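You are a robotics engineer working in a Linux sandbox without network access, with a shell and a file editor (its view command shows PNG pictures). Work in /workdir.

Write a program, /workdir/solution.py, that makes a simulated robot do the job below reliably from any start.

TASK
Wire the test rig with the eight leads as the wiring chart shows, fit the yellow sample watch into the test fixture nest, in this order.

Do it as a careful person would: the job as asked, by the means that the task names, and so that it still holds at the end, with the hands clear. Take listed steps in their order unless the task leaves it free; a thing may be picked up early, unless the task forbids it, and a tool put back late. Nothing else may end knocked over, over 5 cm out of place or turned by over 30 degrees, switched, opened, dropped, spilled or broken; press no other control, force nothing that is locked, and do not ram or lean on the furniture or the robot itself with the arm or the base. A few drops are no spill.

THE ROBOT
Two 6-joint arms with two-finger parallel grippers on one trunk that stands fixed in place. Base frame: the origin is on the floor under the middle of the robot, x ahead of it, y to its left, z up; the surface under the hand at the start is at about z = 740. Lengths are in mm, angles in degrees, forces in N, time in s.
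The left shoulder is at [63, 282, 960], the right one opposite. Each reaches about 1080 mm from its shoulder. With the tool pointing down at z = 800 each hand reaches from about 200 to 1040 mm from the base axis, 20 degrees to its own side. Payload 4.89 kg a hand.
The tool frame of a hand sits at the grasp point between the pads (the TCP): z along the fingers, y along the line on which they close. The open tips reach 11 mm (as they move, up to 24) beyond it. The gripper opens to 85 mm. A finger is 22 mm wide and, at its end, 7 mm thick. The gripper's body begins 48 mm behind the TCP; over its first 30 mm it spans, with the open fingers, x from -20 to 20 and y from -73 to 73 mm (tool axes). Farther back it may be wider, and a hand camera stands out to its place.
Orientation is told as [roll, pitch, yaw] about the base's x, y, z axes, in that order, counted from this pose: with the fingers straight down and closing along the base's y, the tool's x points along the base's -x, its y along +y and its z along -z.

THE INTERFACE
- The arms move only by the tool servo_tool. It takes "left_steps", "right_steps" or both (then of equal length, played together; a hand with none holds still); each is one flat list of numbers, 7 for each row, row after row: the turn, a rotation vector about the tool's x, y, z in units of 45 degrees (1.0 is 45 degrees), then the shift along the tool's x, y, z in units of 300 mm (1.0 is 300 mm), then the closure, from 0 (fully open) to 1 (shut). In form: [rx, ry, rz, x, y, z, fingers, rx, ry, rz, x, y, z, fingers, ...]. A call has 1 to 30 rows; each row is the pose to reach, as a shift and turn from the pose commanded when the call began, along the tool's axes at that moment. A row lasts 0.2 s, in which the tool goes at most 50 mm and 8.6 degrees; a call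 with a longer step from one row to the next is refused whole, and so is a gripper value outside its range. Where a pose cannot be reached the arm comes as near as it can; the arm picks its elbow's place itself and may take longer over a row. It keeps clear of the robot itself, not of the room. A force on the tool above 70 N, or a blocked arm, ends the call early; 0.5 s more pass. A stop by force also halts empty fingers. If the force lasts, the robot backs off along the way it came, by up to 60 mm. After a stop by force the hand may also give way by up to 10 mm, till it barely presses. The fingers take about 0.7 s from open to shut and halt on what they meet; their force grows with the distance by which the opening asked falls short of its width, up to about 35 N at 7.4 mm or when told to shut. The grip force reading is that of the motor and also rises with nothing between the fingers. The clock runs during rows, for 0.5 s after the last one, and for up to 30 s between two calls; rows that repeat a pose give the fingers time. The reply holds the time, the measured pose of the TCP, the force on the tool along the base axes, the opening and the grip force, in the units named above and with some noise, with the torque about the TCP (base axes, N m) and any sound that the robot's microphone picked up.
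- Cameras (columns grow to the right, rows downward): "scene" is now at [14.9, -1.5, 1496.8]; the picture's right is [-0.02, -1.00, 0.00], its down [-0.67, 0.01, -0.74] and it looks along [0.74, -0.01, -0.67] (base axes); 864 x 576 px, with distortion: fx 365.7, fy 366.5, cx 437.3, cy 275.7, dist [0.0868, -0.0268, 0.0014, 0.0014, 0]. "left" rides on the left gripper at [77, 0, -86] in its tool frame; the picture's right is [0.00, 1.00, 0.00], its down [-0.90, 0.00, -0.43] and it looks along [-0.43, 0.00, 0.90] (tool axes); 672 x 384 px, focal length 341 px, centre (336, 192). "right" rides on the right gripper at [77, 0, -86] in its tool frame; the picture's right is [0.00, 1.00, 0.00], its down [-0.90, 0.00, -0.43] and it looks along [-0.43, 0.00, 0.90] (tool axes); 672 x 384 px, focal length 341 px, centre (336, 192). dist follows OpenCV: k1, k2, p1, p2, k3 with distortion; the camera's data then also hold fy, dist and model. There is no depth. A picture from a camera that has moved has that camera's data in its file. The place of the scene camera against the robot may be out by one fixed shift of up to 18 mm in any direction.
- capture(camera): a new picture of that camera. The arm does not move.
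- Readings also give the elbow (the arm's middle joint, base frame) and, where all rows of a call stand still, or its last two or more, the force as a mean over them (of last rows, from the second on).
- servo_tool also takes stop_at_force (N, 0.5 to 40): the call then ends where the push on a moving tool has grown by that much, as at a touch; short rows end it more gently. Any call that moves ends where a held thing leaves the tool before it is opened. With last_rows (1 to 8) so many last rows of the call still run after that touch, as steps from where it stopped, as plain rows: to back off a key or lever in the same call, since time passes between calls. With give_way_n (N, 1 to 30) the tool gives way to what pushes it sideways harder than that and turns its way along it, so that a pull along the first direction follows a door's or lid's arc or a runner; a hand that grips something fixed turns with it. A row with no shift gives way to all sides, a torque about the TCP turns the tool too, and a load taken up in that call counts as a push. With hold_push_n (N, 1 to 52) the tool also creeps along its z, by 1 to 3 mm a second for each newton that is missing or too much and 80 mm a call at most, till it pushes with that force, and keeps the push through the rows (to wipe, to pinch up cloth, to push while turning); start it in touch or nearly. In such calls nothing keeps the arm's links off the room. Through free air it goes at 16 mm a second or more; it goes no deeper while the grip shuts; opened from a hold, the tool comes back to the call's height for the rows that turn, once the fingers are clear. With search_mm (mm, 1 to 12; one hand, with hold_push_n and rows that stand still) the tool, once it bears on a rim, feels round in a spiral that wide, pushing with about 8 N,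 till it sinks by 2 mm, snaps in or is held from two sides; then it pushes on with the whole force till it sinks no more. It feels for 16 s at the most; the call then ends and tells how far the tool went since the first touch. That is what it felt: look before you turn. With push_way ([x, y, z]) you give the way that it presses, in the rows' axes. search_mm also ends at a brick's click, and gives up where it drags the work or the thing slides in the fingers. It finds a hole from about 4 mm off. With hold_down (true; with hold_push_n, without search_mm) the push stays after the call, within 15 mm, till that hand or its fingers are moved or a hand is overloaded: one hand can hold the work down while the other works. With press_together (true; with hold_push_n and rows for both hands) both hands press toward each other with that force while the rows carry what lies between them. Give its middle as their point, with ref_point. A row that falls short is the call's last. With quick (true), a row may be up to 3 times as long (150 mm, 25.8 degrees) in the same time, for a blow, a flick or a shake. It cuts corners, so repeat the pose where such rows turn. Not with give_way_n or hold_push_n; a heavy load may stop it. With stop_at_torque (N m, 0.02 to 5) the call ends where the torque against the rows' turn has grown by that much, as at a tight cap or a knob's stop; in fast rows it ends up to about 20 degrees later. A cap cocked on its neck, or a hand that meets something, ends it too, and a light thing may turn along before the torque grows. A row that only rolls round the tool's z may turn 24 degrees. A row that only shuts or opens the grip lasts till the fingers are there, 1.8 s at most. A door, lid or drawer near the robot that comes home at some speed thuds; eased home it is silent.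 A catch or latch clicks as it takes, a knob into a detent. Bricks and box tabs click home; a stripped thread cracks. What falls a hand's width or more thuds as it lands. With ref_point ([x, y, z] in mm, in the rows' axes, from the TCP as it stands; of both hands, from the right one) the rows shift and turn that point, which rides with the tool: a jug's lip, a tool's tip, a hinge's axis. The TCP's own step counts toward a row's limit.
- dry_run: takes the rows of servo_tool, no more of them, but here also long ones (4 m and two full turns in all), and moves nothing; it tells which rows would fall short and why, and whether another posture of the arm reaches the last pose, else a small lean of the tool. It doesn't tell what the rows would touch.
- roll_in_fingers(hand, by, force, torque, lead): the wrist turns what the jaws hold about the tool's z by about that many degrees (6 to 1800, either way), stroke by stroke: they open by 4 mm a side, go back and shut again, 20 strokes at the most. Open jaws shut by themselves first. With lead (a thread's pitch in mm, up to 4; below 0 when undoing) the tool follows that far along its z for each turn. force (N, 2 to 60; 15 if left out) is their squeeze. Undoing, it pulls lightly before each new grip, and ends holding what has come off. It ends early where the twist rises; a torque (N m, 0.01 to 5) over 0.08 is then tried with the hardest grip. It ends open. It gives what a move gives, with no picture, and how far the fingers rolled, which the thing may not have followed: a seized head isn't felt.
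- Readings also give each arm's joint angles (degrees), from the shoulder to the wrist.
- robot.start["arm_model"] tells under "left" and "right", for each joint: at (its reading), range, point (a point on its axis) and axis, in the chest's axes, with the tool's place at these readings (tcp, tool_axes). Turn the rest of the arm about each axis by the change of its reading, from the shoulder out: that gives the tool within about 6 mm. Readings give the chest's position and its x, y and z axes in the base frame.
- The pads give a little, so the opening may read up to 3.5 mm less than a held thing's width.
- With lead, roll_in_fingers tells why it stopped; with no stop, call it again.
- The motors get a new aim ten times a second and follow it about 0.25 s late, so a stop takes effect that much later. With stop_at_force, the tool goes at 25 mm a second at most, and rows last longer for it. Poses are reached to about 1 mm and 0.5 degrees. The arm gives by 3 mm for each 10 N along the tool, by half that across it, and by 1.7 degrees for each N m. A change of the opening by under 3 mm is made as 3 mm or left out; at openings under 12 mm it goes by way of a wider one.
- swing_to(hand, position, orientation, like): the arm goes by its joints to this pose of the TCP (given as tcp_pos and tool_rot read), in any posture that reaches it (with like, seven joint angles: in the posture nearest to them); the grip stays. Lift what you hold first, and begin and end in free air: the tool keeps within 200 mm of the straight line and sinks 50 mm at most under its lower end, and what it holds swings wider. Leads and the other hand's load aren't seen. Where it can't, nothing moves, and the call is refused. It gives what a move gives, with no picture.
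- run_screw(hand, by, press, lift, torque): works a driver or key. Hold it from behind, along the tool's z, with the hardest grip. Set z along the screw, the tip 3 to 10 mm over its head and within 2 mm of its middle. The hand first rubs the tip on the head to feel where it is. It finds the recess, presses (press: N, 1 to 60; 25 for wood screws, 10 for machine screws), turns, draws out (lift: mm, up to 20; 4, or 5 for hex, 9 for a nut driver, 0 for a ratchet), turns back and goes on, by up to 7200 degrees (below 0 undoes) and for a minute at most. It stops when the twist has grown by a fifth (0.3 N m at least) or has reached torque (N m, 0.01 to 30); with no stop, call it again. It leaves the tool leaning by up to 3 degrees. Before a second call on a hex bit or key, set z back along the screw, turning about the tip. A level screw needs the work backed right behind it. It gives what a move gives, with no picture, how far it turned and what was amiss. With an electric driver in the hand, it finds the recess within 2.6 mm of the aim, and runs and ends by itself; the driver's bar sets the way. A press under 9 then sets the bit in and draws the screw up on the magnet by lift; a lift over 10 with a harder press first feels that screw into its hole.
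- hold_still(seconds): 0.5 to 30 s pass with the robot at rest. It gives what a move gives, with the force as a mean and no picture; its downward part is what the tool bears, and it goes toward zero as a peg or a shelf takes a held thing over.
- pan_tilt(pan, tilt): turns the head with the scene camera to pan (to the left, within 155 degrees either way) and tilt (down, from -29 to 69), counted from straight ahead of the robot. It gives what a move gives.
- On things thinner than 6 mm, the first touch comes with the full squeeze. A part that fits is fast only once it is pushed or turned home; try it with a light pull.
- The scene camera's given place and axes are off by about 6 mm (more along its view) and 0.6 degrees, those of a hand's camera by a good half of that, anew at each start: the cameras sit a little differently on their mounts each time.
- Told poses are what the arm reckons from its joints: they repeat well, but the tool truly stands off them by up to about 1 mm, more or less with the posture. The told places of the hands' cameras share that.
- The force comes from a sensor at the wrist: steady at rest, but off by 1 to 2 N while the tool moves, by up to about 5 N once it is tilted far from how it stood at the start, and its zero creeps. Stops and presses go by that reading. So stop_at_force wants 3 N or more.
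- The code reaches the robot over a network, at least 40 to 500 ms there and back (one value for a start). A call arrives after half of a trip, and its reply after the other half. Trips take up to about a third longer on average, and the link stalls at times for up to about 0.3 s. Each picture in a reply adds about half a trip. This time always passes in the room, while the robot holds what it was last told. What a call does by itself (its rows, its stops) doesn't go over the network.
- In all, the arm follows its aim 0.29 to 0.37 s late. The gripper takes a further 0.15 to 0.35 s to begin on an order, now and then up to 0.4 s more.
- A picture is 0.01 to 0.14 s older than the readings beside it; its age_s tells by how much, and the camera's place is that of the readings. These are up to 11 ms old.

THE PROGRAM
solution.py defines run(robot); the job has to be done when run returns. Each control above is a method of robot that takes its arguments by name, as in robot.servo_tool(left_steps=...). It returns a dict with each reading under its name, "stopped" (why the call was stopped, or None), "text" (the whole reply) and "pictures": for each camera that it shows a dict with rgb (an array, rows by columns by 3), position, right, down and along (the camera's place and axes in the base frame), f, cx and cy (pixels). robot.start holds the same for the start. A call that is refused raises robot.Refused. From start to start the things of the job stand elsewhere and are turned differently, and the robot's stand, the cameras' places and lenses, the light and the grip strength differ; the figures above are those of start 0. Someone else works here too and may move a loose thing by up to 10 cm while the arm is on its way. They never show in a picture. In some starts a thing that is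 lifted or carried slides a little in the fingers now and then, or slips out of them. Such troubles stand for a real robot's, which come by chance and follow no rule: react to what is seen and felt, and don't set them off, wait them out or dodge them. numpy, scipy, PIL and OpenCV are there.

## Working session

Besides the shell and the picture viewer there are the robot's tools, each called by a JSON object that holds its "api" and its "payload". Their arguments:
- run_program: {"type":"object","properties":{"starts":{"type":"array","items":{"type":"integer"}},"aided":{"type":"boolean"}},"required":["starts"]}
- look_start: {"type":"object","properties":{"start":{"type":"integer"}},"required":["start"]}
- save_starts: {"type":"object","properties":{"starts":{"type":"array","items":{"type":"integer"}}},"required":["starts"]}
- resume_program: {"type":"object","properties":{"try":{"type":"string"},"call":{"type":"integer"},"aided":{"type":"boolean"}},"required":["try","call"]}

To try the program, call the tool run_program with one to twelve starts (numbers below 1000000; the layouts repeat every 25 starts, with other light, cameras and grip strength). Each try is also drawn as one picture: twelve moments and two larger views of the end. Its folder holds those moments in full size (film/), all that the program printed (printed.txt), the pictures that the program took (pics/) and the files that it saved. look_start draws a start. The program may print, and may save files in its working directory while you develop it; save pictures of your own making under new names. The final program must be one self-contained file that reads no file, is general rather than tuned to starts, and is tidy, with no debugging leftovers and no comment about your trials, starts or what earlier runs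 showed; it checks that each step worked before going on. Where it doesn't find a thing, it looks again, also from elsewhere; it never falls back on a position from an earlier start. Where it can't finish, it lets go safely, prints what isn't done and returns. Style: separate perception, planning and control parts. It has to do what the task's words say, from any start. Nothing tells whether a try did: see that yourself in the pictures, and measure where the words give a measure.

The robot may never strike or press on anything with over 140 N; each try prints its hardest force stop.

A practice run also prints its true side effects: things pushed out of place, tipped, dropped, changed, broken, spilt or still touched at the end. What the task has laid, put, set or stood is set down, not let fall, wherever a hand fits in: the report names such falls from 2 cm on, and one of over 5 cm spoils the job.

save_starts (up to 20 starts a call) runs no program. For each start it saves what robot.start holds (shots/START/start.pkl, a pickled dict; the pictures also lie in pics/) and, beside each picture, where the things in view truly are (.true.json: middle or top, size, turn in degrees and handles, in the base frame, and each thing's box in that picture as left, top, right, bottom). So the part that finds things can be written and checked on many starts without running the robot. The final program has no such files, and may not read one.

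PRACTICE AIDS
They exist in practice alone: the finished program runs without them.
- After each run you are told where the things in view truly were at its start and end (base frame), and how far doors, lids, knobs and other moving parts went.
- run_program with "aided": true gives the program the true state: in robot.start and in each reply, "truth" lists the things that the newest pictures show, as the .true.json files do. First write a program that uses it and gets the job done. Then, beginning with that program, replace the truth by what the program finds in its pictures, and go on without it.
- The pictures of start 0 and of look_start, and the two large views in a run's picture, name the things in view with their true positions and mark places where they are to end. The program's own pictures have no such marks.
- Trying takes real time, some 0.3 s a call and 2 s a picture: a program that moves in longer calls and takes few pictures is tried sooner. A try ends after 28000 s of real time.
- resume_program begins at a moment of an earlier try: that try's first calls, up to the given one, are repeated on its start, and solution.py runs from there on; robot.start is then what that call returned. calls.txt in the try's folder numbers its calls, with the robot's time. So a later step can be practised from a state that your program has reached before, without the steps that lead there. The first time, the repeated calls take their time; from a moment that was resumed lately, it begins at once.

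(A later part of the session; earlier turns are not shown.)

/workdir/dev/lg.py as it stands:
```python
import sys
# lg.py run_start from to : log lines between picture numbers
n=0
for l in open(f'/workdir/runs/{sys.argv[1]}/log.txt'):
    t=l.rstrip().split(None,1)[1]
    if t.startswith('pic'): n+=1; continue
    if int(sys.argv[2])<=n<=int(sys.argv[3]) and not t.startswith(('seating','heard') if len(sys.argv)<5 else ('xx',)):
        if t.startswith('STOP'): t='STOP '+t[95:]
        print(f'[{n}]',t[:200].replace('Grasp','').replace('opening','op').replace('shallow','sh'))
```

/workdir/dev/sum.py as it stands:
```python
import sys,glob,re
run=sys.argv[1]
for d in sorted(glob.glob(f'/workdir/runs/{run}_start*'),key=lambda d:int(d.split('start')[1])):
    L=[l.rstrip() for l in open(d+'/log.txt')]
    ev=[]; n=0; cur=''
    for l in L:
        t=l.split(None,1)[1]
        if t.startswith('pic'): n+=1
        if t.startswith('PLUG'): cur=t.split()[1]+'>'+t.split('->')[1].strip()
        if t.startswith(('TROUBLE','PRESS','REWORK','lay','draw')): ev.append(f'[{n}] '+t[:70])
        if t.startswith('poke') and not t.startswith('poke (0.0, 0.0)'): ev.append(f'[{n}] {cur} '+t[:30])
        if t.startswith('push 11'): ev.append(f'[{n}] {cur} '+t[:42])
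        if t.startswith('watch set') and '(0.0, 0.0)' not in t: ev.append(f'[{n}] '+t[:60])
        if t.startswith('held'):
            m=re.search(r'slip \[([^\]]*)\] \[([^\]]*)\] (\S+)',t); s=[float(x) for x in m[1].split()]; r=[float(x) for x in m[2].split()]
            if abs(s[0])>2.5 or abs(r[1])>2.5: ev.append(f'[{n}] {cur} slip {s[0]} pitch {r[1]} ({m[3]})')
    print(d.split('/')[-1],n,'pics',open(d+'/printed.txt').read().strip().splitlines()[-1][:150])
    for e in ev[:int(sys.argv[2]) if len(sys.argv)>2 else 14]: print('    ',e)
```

{"api": "run_program", "payload": {"starts": [25,26,27,28,29,30,31,32,33,34,35,36]}}

```text
start 25: the program ran to its end; ended at 1087 s after 557 calls; force stops 0; side effects: none; picture: runs/012_start25/film.png
truly, at the start (base frame, mm): red lead middle [840.0, 303.0, 744.0]; red plug middle [753.0, 372.0, 747.0], turned -97.0 degrees; red plug middle [748.0, 329.0, 747.0], turned -97.0 degrees; black lead middle [763.0, 65.0, 743.0]; black plug middle [657.0, 88.0, 747.0], turned -91.0 degrees; black plug middle [656.0, 44.0, 747.0], turned -91.0 degrees; yellow lead middle [778.0, 366.0, 743.0]; yellow plug middle [675.0, 370.0, 747.0], turned -92.0 degrees; yellow plug middle [674.0, 326.0, 747.0], turned -92.0 degrees; orange lead middle [868.0, 170.0, 743.0]; orange plug middle [795.0, 175.0, 747.0], turned -86.0 degrees; orange plug middle [797.0, 131.0, 747.0], turned -86.0 degrees; blue lead middle [788.0, -214.0, 743.0]; blue plug middle [687.0, -169.0, 747.0], turned -103.0 degrees; blue plug middle [677.0, -212.0, 747.0], turned -103.0 degrees; white lead middle [797.0, -19.0, 743.0]
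truly, at the end (base frame, mm): red lead middle [789.0, 365.0, 753.0]; red plug middle [885.0, 272.0, 770.0], turned 87.0 degrees; red plug middle [886.0, 422.0, 770.0], turned 90.0 degrees; black lead middle [832.0, 248.0, 764.0]; black plug middle [886.0, 119.0, 770.0], turned 89.0 degrees; black plug middle [886.0, 380.0, 770.0], turned 91.0 degrees; yellow lead middle [837.0, 199.0, 761.0]; yellow plug middle [886.0, 77.0, 770.0], turned 89.0 degrees; yellow plug middle [886.0, 338.0, 770.0], turned 91.0 degrees; orange lead middle [829.0, 178.0, 756.0]; orange plug middle [885.0, 161.0, 770.0], turned 90.0 degrees; orange plug middle [886.0, 229.0, 770.0], turned 90.0 degrees; blue lead middle [825.0, -63.0, 759.0]; blue plug middle [888.0, -159.0, 770.0], turned 90.0 degrees; blue plug middle [888.0, 35.0, 770.0], turned 90.0 degrees; white lead middle [839.0, -113.0, 762.0]
trouble: the red plug is not where it was
trouble: the black plug is not where it was
trouble: the left hand was stopped on its way
All eight leads are wired and the watch is in its nest.

start 26: the program ran to its end; ended at 732 s after 354 calls; force stops 3, the hardest at 105 N; side effects: none; picture: runs/012_start26/film.png
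truly, at the start (base frame, mm): red lead middle [769.0, 302.0, 743.0]; red plug middle [677.0, 341.0, 747.0], turned -115.0 degrees; red plug middle [658.0, 301.0, 747.0], turned -115.0 degrees; black lead middle [844.0, 143.0, 743.0]; black plug middle [745.0, 169.0, 747.0], turned -79.0 degrees; black plug middle [753.0, 126.0, 747.0], turned -79.0 degrees; yellow lead middle [858.0, 403.0, 743.0]; yellow plug middle [786.0, 368.0, 747.0], turned -89.0 degrees; yellow plug middle [787.0, 324.0, 747.0], turned -89.0 degrees; orange lead middle [833.0, 243.0, 744.0]; orange plug middle [728.0, 265.0, 747.0], turned -72.0 degrees; orange plug middle [741.0, 223.0, 747.0], turned -72.0 degrees; blue lead middle [826.0, -151.0, 743.0]; blue plug middle [716.0, -128.0, 747.0], turned -83.0 degrees; blue plug middle [721.0, -172.0, 747.0], turned -83.0 degrees; white lead middle [844.0, 2.0, 744.0]
truly, at the end (base frame, mm): red lead middle [770.0, 306.0, 743.0]; red plug middle [677.0, 341.0, 747.0], turned -113.0 degrees; red plug middle [658.0, 301.0, 747.0], turned -114.0 degrees; black lead middle [845.0, 313.0, 762.0]; black plug middle [886.0, 169.0, 770.0], turned 89.0 degrees; black plug middle [886.0, 430.0, 770.0], turned 90.0 degrees; yellow lead middle [822.0, 252.0, 757.0]; yellow plug middle [886.0, 127.0, 770.0], turned 89.0 degrees; yellow plug middle [886.0, 388.0, 770.0], turned 91.0 degrees; orange lead middle [835.0, 300.0, 760.0]; orange plug middle [884.0, 211.0, 769.0], turned 89.0 degrees; orange plug middle [886.0, 279.0, 770.0], turned 90.0 degrees; blue lead middle [763.0, 24.0, 759.0]; blue plug middle [888.0, 85.0, 770.0], turned 90.0 degrees; blue plug middle [749.0, -107.0, 747.0], turned 21.0 degrees; white lead middle [860.0, -72.0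, 757.0]
trouble: the blue plug is not where it was
Stopped: the right hand was stopped on its way
The hand could not be put away: the right hand was stopped on its way
Not done: the red lead is not home in supply +; the red lead is not home in meter in; the blue lead is not home in logger data; the purple lead is not home in tester in; the purple lead is not home in fixture spk; the watch is not in its nest

start 27: the program ran to its end; ended at 1168 s after 554 calls; force stops 0; side effects: none; picture: runs/012_start27/film.png
truly, at the start (base frame, mm): red lead middle [851.0, 226.0, 743.0]; red plug middle [766.0, 263.0, 747.0], turned -68.0 degrees; red plug middle [782.0, 223.0, 747.0], turned -68.0 degrees; black lead middle [775.0, 58.0, 743.0]; black plug middle [663.0, 50.0, 747.0], turned -53.0 degrees; black plug middle [690.0, 15.0, 747.0], turned -53.0 degrees; yellow lead middle [792.0, 327.0, 743.0]; yellow plug middle [698.0, 382.0, 747.0], turned -109.0 degrees; yellow plug middle [684.0, 341.0, 747.0], turned -109.0 degrees; orange lead middle [853.0, 125.0, 743.0]; orange plug middle [766.0, 121.0, 747.0], turned -69.0 degrees; orange plug middle [781.0, 80.0, 747.0], turned -69.0 degrees; blue lead middle [839.0, -253.0, 743.0]; blue plug middle [731.0, -246.0, 747.0], turned -73.0 degrees; blue plug middle [744.0, -288.0, 747.0], turned -73.0 degrees; white lead middle [859.0, -64.0, 743.0]
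truly, at the end (base frame, mm): red lead middle [864.0, 332.0, 760.0]; red plug middle [886.0, 221.0, 770.0], turned 89.0 degrees; red plug middle [885.0, 372.0, 770.0], turned 90.0 degrees; black lead middle [838.0, 207.0, 763.0]; black plug middle [885.0, 70.0, 770.0], turned 87.0 degrees; black plug middle [886.0, 330.0, 770.0], turned 90.0 degrees; yellow lead middle [839.0, 152.0, 764.0]; yellow plug middle [885.0, 27.0, 770.0], turned 89.0 degrees; yellow plug middle [886.0, 288.0, 770.0], turned 91.0 degrees; orange lead middle [827.0, 170.0, 758.0]; orange plug middle [886.0, 111.0, 770.0], turned 90.0 degrees; orange plug middle [885.0, 179.0, 770.0], turned 90.0 degrees; blue lead middle [865.0, -112.0, 770.0]; blue plug middle [885.0, -209.0, 770.0], turned -89.0 degrees; blue plug middle [888.0, -15.0, 770.0], turned 90.0 degrees; white lead middle [881.0, -177.0, 773.0]
trouble: the right hand was stopped on its way
trouble: the fingers did not close on the blue plug
trouble: the fingers find no room behind the plug in fixture mic
trouble: the fingers did not close on the blue plug
Not done: the green lead is not home in fixture mic; the watch is not in its nest

start 28: the program ran to its end; ended at 925 s after 500 calls; force stops 0; side effects: none; picture: runs/012_start28/film.png
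truly, at the start (base frame, mm): red lead middle [861.0, 259.0, 758.0]; red plug middle [781.0, 212.0, 747.0], turned -67.0 degrees; red plug middle [798.0, 172.0, 747.0], turned -67.0 degrees; black lead middle [865.0, -16.0, 751.0]; black plug middle [784.0, -18.0, 747.0], turned -70.0 degrees; black plug middle [799.0, -60.0, 747.0], turned -70.0 degrees; yellow lead middle [800.0, 300.0, 743.0]; yellow plug middle [691.0, 306.0, 747.0], turned -82.0 degrees; yellow plug middle [697.0, 263.0, 747.0], turned -82.0 degrees; orange lead middle [825.0, 120.0, 743.0]; orange plug middle [724.0, 79.0, 747.0], turned -56.0 degrees; orange plug middle [748.0, 43.0, 747.0], turned -56.0 degrees; blue lead middle [778.0, -372.0, 743.0]; blue plug middle [696.0, -297.0, 747.0], turned -121.0 degrees; blue plug middle [673.0, -335.0, 747.0], turned -121.0 degrees; white lead middle [779.0, -71.0, 743.0]
truly, at the end (base frame, mm): red lead middle [853.0, 260.0, 783.0]; red plug middle [886.0, 171.0, 770.0], turned 89.0 degrees; red plug middle [884.0, 322.0, 770.0], turned 89.0 degrees; black lead middle [850.0, 153.0, 765.0]; black plug middle [886.0, 19.0, 770.0], turned 89.0 degrees; black plug middle [886.0, 280.0, 770.0], turned 90.0 degrees; yellow lead middle [809.0, 107.0, 758.0]; yellow plug middle [886.0, -23.0, 770.0], turned 89.0 degrees; yellow plug middle [886.0, 238.0, 770.0], turned 91.0 degrees; orange lead middle [829.0, 148.0, 754.0]; orange plug middle [886.0, 61.0, 770.0], turned 90.0 degrees; orange plug middle [886.0, 129.0, 770.0], turned 90.0 degrees; blue lead middle [796.0, -173.0, 754.0]; blue plug middle [888.0, -259.0, 770.0], turned 89.0 degrees; blue plug middle [888.0, -65.0, 770.0], turned 91.0 degrees; white lead middle [834.0, -189.0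, 774.0]
All eight leads are wired and the watch is in its nest.

start 29: the program ran to its end; ended at 2650 s after 1245 calls; force stops 0; side effects: none; picture: runs/012_start29/film.png
truly, at the start (base frame, mm): red lead middle [851.0, 233.0, 743.0]; red plug middle [758.0, 261.0, 747.0], turned -88.0 degrees; red plug middle [759.0, 217.0, 747.0], turned -88.0 degrees; black lead middle [805.0, 91.0, 743.0]; black plug middle [702.0, 58.0, 747.0], turned -61.0 degrees; black plug middle [723.0, 19.0, 747.0], turned -61.0 degrees; yellow lead middle [840.0, 330.0, 743.0]; yellow plug middle [753.0, 347.0, 747.0], turned -106.0 degrees; yellow plug middle [741.0, 304.0, 747.0], turned -106.0 degrees; orange lead middle [849.0, 157.0, 746.0]; orange plug middle [757.0, 185.0, 747.0], turned -94.0 degrees; orange plug middle [754.0, 141.0, 747.0], turned -94.0 degrees; blue lead middle [870.0, -277.0, 776.0]; blue plug middle [788.0, -236.0, 747.0], turned -103.0 degrees; blue plug middle [777.0, -279.0, 747.0], turned -103.0 degrees; white lead middle [814.0, -57.0, 743.0]
truly, at the end (base frame, mm): red lead middle [833.0, 341.0, 761.0]; red plug middle [885.0, 222.0, 769.0], turned 87.0 degrees; red plug middle [886.0, 372.0, 770.0], turned 91.0 degrees; black lead middle [832.0, 207.0, 762.0]; black plug middle [886.0, 69.0, 770.0], turned 89.0 degrees; black plug middle [886.0, 330.0, 770.0], turned 90.0 degrees; yellow lead middle [850.0, 147.0, 770.0]; yellow plug middle [885.0, 28.0, 770.0], turned 87.0 degrees; yellow plug middle [886.0, 288.0, 770.0], turned 91.0 degrees; orange lead middle [804.0, 172.0, 753.0]; orange plug middle [885.0, 111.0, 769.0], turned 90.0 degrees; orange plug middle [886.0, 179.0, 770.0], turned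 90.0 degrees; blue lead middle [800.0, -127.0, 776.0]; blue plug middle [887.0, -209.0, 770.0], turned 90.0 degrees; blue plug middle [887.0, -15.0, 770.0], turned 91.0 degrees; white lead middle [739.0, -201.0, 780.0]
trouble: the blue plug is not where it was
trouble: the orange plug is not where it was
trouble: the white plug is not where it was
trouble: the right hand was stopped on its way
trouble: the right hand was stopped on its way
trouble: the right hand was stopped on its way
trouble: the right hand was stopped on its way
trouble: the right hand was stopped on its way
trouble: the right hand was stopped on its way
trouble: the right hand was stopped on its way
trouble: the right hand was stopped on its way
trouble: the right hand was stopped on its way
trouble: the right hand was stopped on its way
trouble: the right hand was stopped on its way
trouble: the right hand was stopped on its way
trouble: the right hand was stopped on its way
trouble: the right hand was stopped on its way
trouble: the right hand was stopped on its way
trouble: the right hand was stopped on its way
trouble: the right hand was stopped on its way
trouble: the right hand was stopped on its way
trouble: the right hand was stopped on its way
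trouble: the right hand was stopped on its way
trouble: the right hand was stopped on its way
trouble: the right hand was stopped on its way
trouble: the right hand was stopped on its way
trouble: the right hand was stopped on its way
trouble: the right hand was stopped on its way
trouble: the right hand was stopped on its way
trouble: the right hand was stopped on its way
trouble: the right hand was stopped on its way
trouble: the right hand was stopped on its way
trouble: the right hand was stopped on its way
trouble: the right hand was stopped on its way
trouble: the right hand was stopped on its way
trouble: the right hand was stopped on its way
trouble: the right hand was stopped on its way
trouble: the right hand was stopped on its way
trouble: the right hand was stopped on its way
trouble: the right hand was stopped on its way
trouble: the right hand was stopped on its way
Not done: the white lead is not home in logger clk; the white lead is not home in fixture clk; the watch is not in its nest

start 30: the program ran to its end; ended at 1157 s after 580 calls; force stops 0; side effects: none; picture: runs/012_start30/film.png
truly, at the start (base frame, mm): red lead middle [845.0, 215.0, 743.0]; red plug middle [777.0, 221.0, 747.0], turned -122.0 degrees; red plug middle [754.0, 183.0, 747.0], turned -122.0 degrees; black lead middle [860.0, 33.0, 748.0]; black plug middle [801.0, 42.0, 747.0], turned -115.0 degrees; black plug middle [782.0, 2.0, 747.0], turned -115.0 degrees; yellow lead middle [778.0, 343.0, 743.0]; yellow plug middle [674.0, 373.0, 747.0], turned -94.0 degrees; yellow plug middle [670.0, 329.0, 747.0], turned -94.0 degrees; orange lead middle [816.0, 136.0, 743.0]; orange plug middle [707.0, 138.0, 747.0], turned -80.0 degrees;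 orange plug middle [715.0, 95.0, 747.0], turned -80.0 degrees; blue lead middle [837.0, -263.0, 743.0]; blue plug middle [736.0, -243.0, 747.0], turned -96.0 degrees; blue plug middle [731.0, -287.0, 747.0], turned -96.0 degrees; white lead middle [858.0, -66.0, 746.0]
truly, at the end (base frame, mm): red lead middle [829.0, 281.0, 759.0]; red plug middle [886.0, 221.0, 770.0], turned 90.0 degrees; red plug middle [886.0, 372.0, 770.0], turned 90.0 degrees; black lead middle [826.0, 200.0, 757.0]; black plug middle [886.0, 69.0, 770.0], turned 89.0 degrees; black plug middle [885.0, 329.0, 769.0], turned 93.0 degrees; yellow lead middle [832.0, 162.0, 766.0]; yellow plug middle [886.0, 27.0, 770.0], turned 90.0 degrees; yellow plug middle [886.0, 288.0, 770.0], turned 91.0 degrees; orange lead middle [810.0, 180.0, 753.0]; orange plug middle [886.0, 111.0, 770.0], turned 90.0 degrees; orange plug middle [886.0, 179.0, 770.0], turned 90.0 degrees; blue lead middle [793.0, -117.0, 753.0]; blue plug middle [888.0, -209.0, 770.0], turned 90.0 degrees; blue plug middle [888.0, -15.0, 770.0], turned 90.0 degrees; white lead middle [871.0, -181.0, 801.0]
trouble: the white plug is not where it was
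trouble: the blue plug is not where it was
trouble: the fingers came down on something beside the purple plug
trouble: the fingers came down on something beside the purple plug
All eight leads are wired and the watch is in its nest.

start 31: the program ran to its end; ended at 1077 s after 543 calls; force stops 0; side effects: none; picture: runs/012_start31/film.png
truly, at the start (base frame, mm): red lead middle [811.0, 157.0, 743.0]; red plug middle [703.0, 147.0, 747.0], turned -73.0 degrees; red plug middle [716.0, 105.0, 747.0], turned -73.0 degrees; black lead middle [835.0, -77.0, 743.0]; black plug middle [752.0, -41.0, 747.0], turned -122.0 degrees; black plug middle [729.0, -79.0, 747.0], turned -122.0 degrees; yellow lead middle [840.0, 240.0, 743.0]; yellow plug middle [758.0, 234.0, 747.0], turned -91.0 degrees; yellow plug middle [757.0, 190.0, 747.0], turned -91.0 degrees; orange lead middle [858.0, 29.0, 746.0]; orange plug middle [790.0, 54.0, 747.0], turned -108.0 degrees; orange plug middle [776.0, 12.0, 747.0], turned -108.0 degrees; blue lead middle [839.0, -343.0, 743.0]; blue plug middle [733.0, -327.0, 747.0], turned -67.0 degrees; blue plug middle [750.0, -368.0, 747.0], turned -67.0 degrees; white lead middle [844.0, -158.0, 743.0]
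truly, at the end (base frame, mm): red lead middle [842.0, 211.0, 758.0]; red plug middle [886.0, 121.0, 770.0], turned 90.0 degrees; red plug middle [886.0, 272.0, 770.0], turned 90.0 degrees; black lead middle [809.0, 95.0, 753.0]; black plug middle [886.0, -31.0, 770.0], turned 89.0 degrees; black plug middle [886.0, 230.0, 770.0], turned 90.0 degrees; yellow lead middle [838.0, 49.0, 763.0]; yellow plug middle [886.0, -73.0, 770.0], turned -91.0 degrees; yellow plug middle [886.0, 188.0, 770.0], turned 91.0 degrees; orange lead middle [879.0, 67.0, 761.0]; orange plug middle [882.0, 11.0, 772.0], turned 88.0 degrees; orange plug middle [886.0, 79.0, 770.0], turned 90.0 degrees; blue lead middle [839.0, -236.0, 761.0]; blue plug middle [888.0, -309.0, 770.0], turned 90.0 degrees; blue plug middle [888.0, -115.0, 770.0], turned 90.0 degrees; white lead middle [836.0, -249.0, 757.0]
trouble: the orange plug lies out of reach
trouble: the fingers came down on something beside the red plug
All eight leads are wired and the watch is in its nest.

start 32: the program ran to its end; ended at 1683 s after 906 calls; force stops 0; side effects: none; picture: runs/012_start32/film.png
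truly, at the start (base frame, mm): red lead middle [844.0, 171.0, 743.0]; red plug middle [748.0, 189.0, 747.0], turned -94.0 degrees; red plug middle [744.0, 145.0, 747.0], turned -94.0 degrees; black lead middle [840.0, 7.0, 744.0]; black plug middle [737.0, 10.0, 747.0], turned -80.0 degrees; black plug middle [745.0, -33.0, 747.0], turned -80.0 degrees; yellow lead middle [791.0, 325.0, 743.0]; yellow plug middle [682.0, 306.0, 747.0], turned -63.0 degrees; yellow plug middle [702.0, 267.0, 747.0], turned -63.0 degrees; orange lead middle [759.0, 16.0, 743.0]; orange plug middle [651.0, 28.0, 747.0], turned -85.0 degrees; orange plug middle [655.0, -16.0, 747.0], turned -85.0 degrees; blue lead middle [870.0, -314.0, 743.0]; blue plug middle [806.0, -359.0, 747.0], turned -81.0 degrees; blue plug middle [813.0, -403.0, 747.0], turned -81.0 degrees; white lead middle [820.0, -157.0, 743.0]
truly, at the end (base frame, mm): red lead middle [830.0, 282.0, 760.0]; red plug middle [886.0, 171.0, 770.0], turned 89.0 degrees; red plug middle [886.0, 322.0, 770.0], turned 90.0 degrees; black lead middle [848.0, 158.0, 761.0]; black plug middle [886.0, 19.0, 770.0], turned 89.0 degrees; black plug middle [885.0, 280.0, 769.0], turned 91.0 degrees; yellow lead middle [818.0, 114.0, 752.0]; yellow plug middle [886.0, -23.0, 770.0], turned 89.0 degrees; yellow plug middle [886.0, 238.0, 770.0], turned 90.0 degrees; orange lead middle [823.0, 85.0, 764.0]; orange plug middle [885.0, 61.0, 770.0], turned 90.0 degrees; orange plug middle [885.0, 129.0, 770.0], turned 90.0 degrees; blue lead middle [843.0, -171.0, 761.0]; blue plug middle [888.0, -259.0, 770.0], turned 89.0 degrees; blue plug middle [888.0, -65.0, 770.0], turned 91.0 degrees; white lead middle [840.0, -207.0, 755.0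]
trouble: the fingers came down on something beside the purple plug
trouble: the fingers came down on something beside the purple plug
trouble: the fingers came down on something beside the purple plug
trouble: the purple plug is not where it was
trouble: the purple plug is not where it was
trouble: the purple plug is not where it was
trouble: the purple plug is not where it was
trouble: the purple plug is not where it was
trouble: the purple plug is not where it was
trouble: the purple plug is not where it was
trouble: the purple plug is not where it was
trouble: the purple plug is not where it was
trouble: the purple plug is not where it was
trouble: the purple plug is not where it was
trouble: the purple plug is not where it was
trouble: the purple plug is not where it was
trouble: the purple plug is not where it was
trouble: the purple plug is not where it was
trouble: the purple plug is not where it was
trouble: the purple plug is not where it was
trouble: the purple plug is not where it was
trouble: the purple plug is not where it was
trouble: the purple plug is not where it was
trouble: the purple plug is not where it was
trouble: the purple plug is not where it was
trouble: the purple plug is not where it was
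trouble: the purple plug is not where it was
trouble: the purple plug is not where it was
trouble: the purple plug is not where it was
trouble: the purple plug is not where it was
trouble: the purple plug is not where it was
trouble: the purple plug is not where it was
trouble: the purple plug is not where it was
trouble: the purple plug is not where it was
trouble: the purple plug is not where it was
trouble: the purple plug is not where it was
trouble: the purple plug is not where it was
trouble: the purple plug is not where it was
trouble: the purple plug is not where it was
trouble: the purple plug is not where it was
trouble: the purple plug is not where it was
Not done: the purple lead is not home in tester in; the purple lead is not home in fixture spk; the watch is not in its nest

start 33: the program ran to its end; ended at 954 s after 511 calls; force stops 3, the hardest at 119 N; side effects: ts white lead is still touched; picture: runs/012_start33/film.png
truly, at the start (base frame, mm): red lead middle [848.0, 228.0, 743.0]; red plug middle [749.0, 237.0, 747.0], turned -77.0 degrees; red plug middle [759.0, 194.0, 747.0], turned -77.0 degrees; black lead middle [852.0, 28.0, 744.0]; black plug middle [770.0, 78.0, 747.0], turned -108.0 degrees; black plug middle [757.0, 36.0, 747.0], turned -108.0 degrees; yellow lead middle [766.0, 269.0, 743.0]; yellow plug middle [679.0, 277.0, 747.0], turned -116.0 degrees; yellow plug middle [660.0, 238.0, 747.0], turned -116.0 degrees; orange lead middle [800.0, 138.0, 743.0]; orange plug middle [694.0, 163.0, 747.0], turned -92.0 degrees; orange plug middle [693.0, 119.0, 747.0], turned -92.0 degrees; blue lead middle [784.0, -273.0, 743.0]; blue plug middle [683.0, -229.0, 747.0], turned -102.0 degrees;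 blue plug middle [673.0, -272.0, 747.0], turned -102.0 degrees; white lead middle [770.0, -5.0, 743.0]
truly, at the end (base frame, mm): red lead middle [849.0, 303.0, 757.0]; red plug middle [886.0, 221.0, 770.0], turned 89.0 degrees; red plug middle [886.0, 372.0, 770.0], turned 90.0 degrees; black lead middle [851.0, 209.0, 760.0]; black plug middle [886.0, 330.0, 770.0], turned -90.0 degrees; black plug middle [886.0, 69.0, 770.0], turned 89.0 degrees; yellow lead middle [844.0, 148.0, 762.0]; yellow plug middle [886.0, 27.0, 770.0], turned 90.0 degrees; yellow plug middle [886.0, 288.0, 770.0], turned 91.0 degrees; orange lead middle [867.0, 193.0, 779.0]; orange plug middle [886.0, 112.0, 770.0], turned -92.0 degrees; orange plug middle [886.0, 179.0, 770.0], turned 90.0 degrees; blue lead middle [792.0, -117.0, 757.0]; blue plug middle [888.0, -209.0, 770.0], turned 90.0 degrees; blue plug middle [888.0, -15.0, 770.0], turned 90.0 degrees; white lead middle [803.0, -153.0, 815.0]
trouble: the fingers came down on something beside the purple plug
trouble: the fingers came down on something beside the purple plug
trouble: the fingers came down on something beside the purple plug
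trouble: the right hand was stopped on its way
Stopped: the right hand was stopped on its way
The hand could not be put away: the right hand was stopped on its way
Not done: the purple lead is not home in tester in; the purple lead is not home in fixture spk; the watch is not in its nest

start 34: the program ran to its end; ended at 1077 s after 521 calls; force stops 3, the hardest at 93 N; side effects: ts purple lead is still touched; picture: runs/012_start34/film.png
truly, at the start (base frame, mm): red lead middle [860.0, 227.0, 743.0]; red plug middle [790.0, 262.0, 747.0], turned -116.0 degrees; red plug middle [771.0, 223.0, 747.0], turned -116.0 degrees; black lead middle [854.0, 138.0, 747.0]; black plug middle [768.0, 173.0, 747.0], turned -98.0 degrees; black plug middle [761.0, 130.0, 747.0], turned -98.0 degrees; yellow lead middle [795.0, 383.0, 743.0]; yellow plug middle [685.0, 399.0, 747.0], turned -75.0 degrees; yellow plug middle [696.0, 357.0, 747.0], turned -75.0 degrees; orange lead middle [769.0, 45.0, 743.0]; orange plug middle [690.0, 121.0, 747.0], turned -122.0 degrees; orange plug middle [667.0, 83.0, 747.0], turned -122.0 degrees; blue lead middle [854.0, -265.0, 743.0]; blue plug middle [760.0, -252.0, 747.0], turned -89.0 degrees; blue plug middle [761.0, -296.0, 747.0], turned -89.0 degrees; white lead middle [846.0, -57.0, 743.0]
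truly, at the end (base frame, mm): red lead middle [804.0, 275.0, 752.0]; red plug middle [886.0, 221.0, 770.0], turned 90.0 degrees; red plug middle [886.0, 372.0, 770.0], turned 91.0 degrees; black lead middle [833.0, 198.0, 766.0]; black plug middle [886.0, 330.0, 770.0], turned 91.0 degrees; black plug middle [886.0, 69.0, 770.0], turned 89.0 degrees; yellow lead middle [810.0, 159.0, 757.0]; yellow plug middle [886.0, 27.0, 770.0], turned 90.0 degrees; yellow plug middle [886.0, 288.0, 770.0], turned 90.0 degrees; orange lead middle [829.0, 121.0, 759.0]; orange plug middle [886.0, 111.0, 770.0], turned 90.0 degrees; orange plug middle [886.0, 179.0, 770.0], turned 90.0 degrees; blue lead middle [810.0, -127.0, 753.0]; blue plug middle [888.0, -15.0, 770.0], turned 90.0 degrees; blue plug middle [888.0, -209.0, 770.0], turned 90.0 degrees; white lead middle [831.0, -143.0, 757.0]
trouble: the right hand was stopped on its way
trouble: the fingers did not close on the green plug
trouble: the right hand was stopped on its way
trouble: the right hand was stopped on its way
Stopped: the right hand was stopped on its way
The hand could not be put away: the right hand was stopped on its way
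Not done: the green lead is not home in tester out; the green lead is not home in fixture mic; the watch is not in its nest

start 35: the program ran to its end; ended at 307 s after 158 calls; force stops 2, the hardest at 114 N; side effects: none; picture: runs/012_start35/film.png
truly, at the start (base frame, mm): red lead middle [852.0, 185.0, 743.0]; red plug middle [764.0, 224.0, 747.0], turned -98.0 degrees; red plug middle [757.0, 180.0, 747.0], turned -98.0 degrees; black lead middle [801.0, -34.0, 744.0]; black plug middle [699.0, -13.0, 747.0], turned -90.0 degrees; black plug middle [690.0, -54.0, 747.0], turned -91.0 degrees; yellow lead middle [786.0, 305.0, 743.0]; yellow plug middle [686.0, 349.0, 747.0], turned -72.0 degrees; yellow plug middle [700.0, 307.0, 747.0], turned -72.0 degrees; orange lead middle [793.0, 11.0, 744.0]; orange plug middle [726.0, 99.0, 747.0], turned -131.0 degrees; orange plug middle [701.0, 65.0, 747.0], turned -128.0 degrees; blue lead middle [854.0, -316.0, 743.0]; blue plug middle [767.0, -299.0, 747.0], turned -101.0 degrees; blue plug middle [758.0, -342.0, 747.0], turned -101.0 degrees; white lead middle [859.0, -117.0, 747.0]
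truly, at the end (base frame, mm): red lead middle [852.0, 185.0, 743.0]; red plug middle [764.0, 224.0, 747.0], turned -98.0 degrees; red plug middle [757.0, 180.0, 747.0], turned -98.0 degrees; black lead middle [801.0, -34.0, 744.0]; black plug middle [699.0, -13.0, 747.0], turned -90.0 degrees; black plug middle [690.0, -54.0, 747.0], turned -91.0 degrees; yellow lead middle [786.0, 305.0, 743.0]; yellow plug middle [686.0, 349.0, 747.0], turned -72.0 degrees; yellow plug middle [700.0, 307.0, 747.0], turned -72.0 degrees; orange lead middle [793.0, 11.0, 744.0]; orange plug middle [726.0, 99.0, 747.0], turned -131.0 degrees; orange plug middle [701.0, 65.0, 747.0], turned -128.0 degrees; blue lead middle [854.0, -316.0, 743.0]; blue plug middle [767.0, -301.0, 747.0], turned -99.0 degrees; blue plug middle [758.0, -341.0, 747.0], turned -100.0 degrees; white lead middle [859.0, -117.0, 745.0]
trouble: the fingers did not close on the green plug
trouble: the right hand was stopped on its way
Stopped: the right hand was stopped on its way
Not done: the red lead is not home in supply +; the red lead is not home in meter in; the black lead is not home in supply -; the black lead is not home in fixture bat-; the yellow lead is not home in supply 5 V; the yellow lead is not home in fixture chg; the orange lead is not home in meter out; the orange lead is not home in fixture bat+; the blue lead is not home in logger data; the blue lead is not home in fixture data; the white lead is not home in logger clk; the white lead is not home in fixture clk; the green lead is not home in fixture mic; the watch is not in its nest

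start 36: the program ran to its end; ended at 959 s after 509 calls; force stops 0; side effects: none; picture: runs/012_start36/film.png
truly, at the start (base frame, mm): red lead middle [872.0, 235.0, 743.0]; red plug middle [804.0, 229.0, 747.0], turned -80.0 degrees; red plug middle [811.0, 185.0, 747.0], turned -80.0 degrees; black lead middle [870.0, 12.0, 743.0]; black plug middle [811.0, -20.0, 747.0], turned -96.0 degrees; black plug middle [807.0, -64.0, 747.0], turned -96.0 degrees; yellow lead middle [832.0, 388.0, 743.0]; yellow plug middle [728.0, 411.0, 747.0], turned -59.0 degrees; yellow plug middle [751.0, 373.0, 747.0], turned -59.0 degrees; orange lead middle [762.0, 163.0, 743.0]; orange plug middle [653.0, 164.0, 747.0], turned -79.0 degrees; orange plug middle [662.0, 121.0, 747.0], turned -79.0 degrees; blue lead middle [822.0, -210.0, 743.0]; blue plug middle [711.0, -219.0, 747.0], turned -73.0 degrees; blue plug middle [724.0, -261.0, 747.0], turned -73.0 degrees; white lead middle [774.0, -48.0, 743.0]
truly, at the end (base frame, mm): red lead middle [845.0, 289.0, 761.0]; red plug middle [886.0, 221.0, 770.0], turned 90.0 degrees; red plug middle [884.0, 372.0, 770.0], turned 89.0 degrees; black lead middle [839.0, 201.0, 761.0]; black plug middle [886.0, 69.0, 770.0], turned 89.0 degrees; black plug middle [886.0, 330.0, 770.0], turned 90.0 degrees; yellow lead middle [813.0, 164.0, 761.0]; yellow plug middle [886.0, 27.0, 770.0], turned 90.0 degrees; yellow plug middle [886.0, 288.0, 770.0], turned 91.0 degrees; orange lead middle [805.0, 167.0, 758.0]; orange plug middle [886.0, 111.0, 770.0], turned 90.0 degrees; orange plug middle [885.0, 179.0, 770.0], turned 90.0 degrees; blue lead middle [849.0, -101.0, 757.0]; blue plug middle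 [888.0, -209.0, 770.0], turned 89.0 degrees; blue plug middle [888.0, -15.0, 770.0], turned 90.0 degrees; white lead middle [832.0, -150.0, 756.0]
All eight leads are wired and the watch is in its nest.
```

```bash
cd /workdir && python3 dev/sum.py 012
```

```text
012_start25 141 pics All eight leads are wired and the watch is in its nest.
     [65] TROUBLE the red plug is not where it was
     [113] TROUBLE the black plug is not where it was
     [136] TROUBLE the left hand was stopped on its way
012_start26 89 pics Not done: the red lead is not home in supply +; the red lead is not home in meter in; the blue lead is not home in logger data; the purple lead is not
     [85] TROUBLE the blue plug is not where it was
     [89] lay [ 735.  -134.5  767. ]
012_start27 140 pics Not done: the green lead is not home in fixture mic; the watch is not in its nest
     [42] orange>meter out left 160 poke (0.0, 1.8) depth 4.7 load
     [52] TROUBLE the right hand was stopped on its way
     [52] lay [ 681.2 -204.7  764.4]
     [69] green>fixture mic right 154 push 11.0 gap 0.9 load [-38.   -4.5   4.5]
     [73] PRESS fixture mic
     [75] lay [ 709.1 -354.7  765.2]
     [78] PRESS fixture mic
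     [85] TROUBLE the fingers did not close on the blue plug
     [87] PRESS fixture mic
     [87] TROUBLE the fingers find no room behind the plug in fixture mic
     [89] TROUBLE the fingers did not close on the blue plug
     [95] blue>logger data right 142 push 11.0 gap 1.7 load [-38.9  -2.8   6.2]
     [105] purple>fixture spk right 134 push 11.0 gap 1.5 load [-37.3  -3.5   6.2]
     [107] PRESS fixture spk
012_start28 129 pics All eight leads are wired and the watch is in its nest.
     [127] watch set (2.0, 0.0) True [ 0.6  0.2 -1. ]
012_start29 286 pics Not done: the white lead is not home in logger clk; the white lead is not home in fixture clk; the watch is not in its nest
     [28] TROUBLE the blue plug is not where it was
     [64] TROUBLE the orange plug is not where it was
     [100] white>fixture clk right -176 poke (0.0, 1.8) depth 4.7 load
     [100] white>fixture clk right -176 push 11.0 gap -0.6 load [-31.3  -3.5  -0.1
     [100] PRESS fixture clk
     [101] TROUBLE the white plug is not where it was
     [106] TROUBLE the right hand was stopped on its way
     [106] lay [741.4 -94.5 767.1]
     [109] PRESS fixture clk
     [113] white>logger clk right -42 push 11.0 gap -1.9 load [-26.9  -0.8  -7.5
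     [136] REWORK fixture clk
     [137] draw out to [666.  -54.3 746.7]
     [137] TROUBLE the right hand was stopped on its way
     [137] lay [701.6 -54.4 764.7]
012_start30 150 pics All eight leads are wired and the watch is in its nest.
     [40] TROUBLE the white plug is not where it was
     [65] TROUBLE the blue plug is not where it was
     [75] TROUBLE the fingers came down on something beside the purple plug
     [81] TROUBLE the fingers came down on something beside the purple plug
     [111] green>fixture mic right -167 push 11.0 gap 0.0 load [-34.8  -4.1   3.6]
     [115] PRESS fixture mic
     [136] PRESS fixture mic
012_start31 137 pics All eight leads are wired and the watch is in its nest.
     [25] TROUBLE the orange plug lies out of reach
     [35] orange>fixture bat+ left 198 push 11.0 gap -0.7 load [-34.7   7.8   5.6
     [85] PRESS meter out
     [98] TROUBLE the fingers came down on something beside the red plug
012_start32 297 pics Not done: the purple lead is not home in tester in; the purple lead is not home in fixture spk; the watch is not in its nest
     [31] blue>fixture data right 171 slip -2.7 pitch -0.2 (0.84)
     [32] blue>fixture data right 171 push 11.0 gap -2.5 load [-30.4  -6.3   4.3
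     [36] PRESS fixture data
     [36] PRESS fixture data
     [50] TROUBLE the fingers came down on something beside the purple plug
     [55] TROUBLE the fingers came down on something beside the purple plug
     [58] TROUBLE the fingers came down on something beside the purple plug
     [119] TROUBLE the purple plug is not where it was
     [123] TROUBLE the purple plug is not where it was
     [127] TROUBLE the purple plug is not where it was
     [131] TROUBLE the purple plug is not where it was
     [135] TROUBLE the purple plug is not where it was
     [148] TROUBLE the purple plug is not where it was
     [161] TROUBLE the purple plug is not where it was
012_start33 126 pics Not done: the purple lead is not home in tester in; the purple lead is not home in fixture spk; the watch is not in its nest
     [42] TROUBLE the fingers came down on something beside the purple plug
     [47] TROUBLE the fingers came down on something beside the purple plug
     [52] TROUBLE the fingers came down on something beside the purple plug
     [82] orange>fixture bat+ left 189 slip 2.6 pitch -0.5 (0.91)
     [125] REWORK fixture spk
     [126] draw out to [ 666.2 -145.   747.3]
     [126] TROUBLE the right hand was stopped on its way
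     [126] lay [ 722.6 -185.   766.5]
012_start34 129 pics Not done: the green lead is not home in tester out; the green lead is not home in fixture mic; the watch is not in its nest
     [30] TROUBLE the right hand was stopped on its way
     [36] TROUBLE the fingers did not close on the green plug
     [42] TROUBLE the right hand was stopped on its way
     [42] lay [ 760.6 -184.7  765.7]
     [81] lay [ 738.6 -174.7  765.3]
     [128] REWORK tester out
     [129] draw out to [ 665.6 -314.7  746.8]
     [129] TROUBLE the right hand was stopped on its way
     [129] lay [ 761.7 -314.7  765.1]
012_start35 46 pics Not done: the red lead is not home in supply +; the red lead is not home in meter in; the black lead is not home in supply -; the black lead is not ho
     [40] TROUBLE the fingers did not close on the green plug
     [46] TROUBLE the right hand was stopped on its way
     [46] lay [ 757.9 -404.8  770.4]
012_start36 128 pics All eight leads are wired and the watch is in its nest.
     [60] PRESS supply -
```

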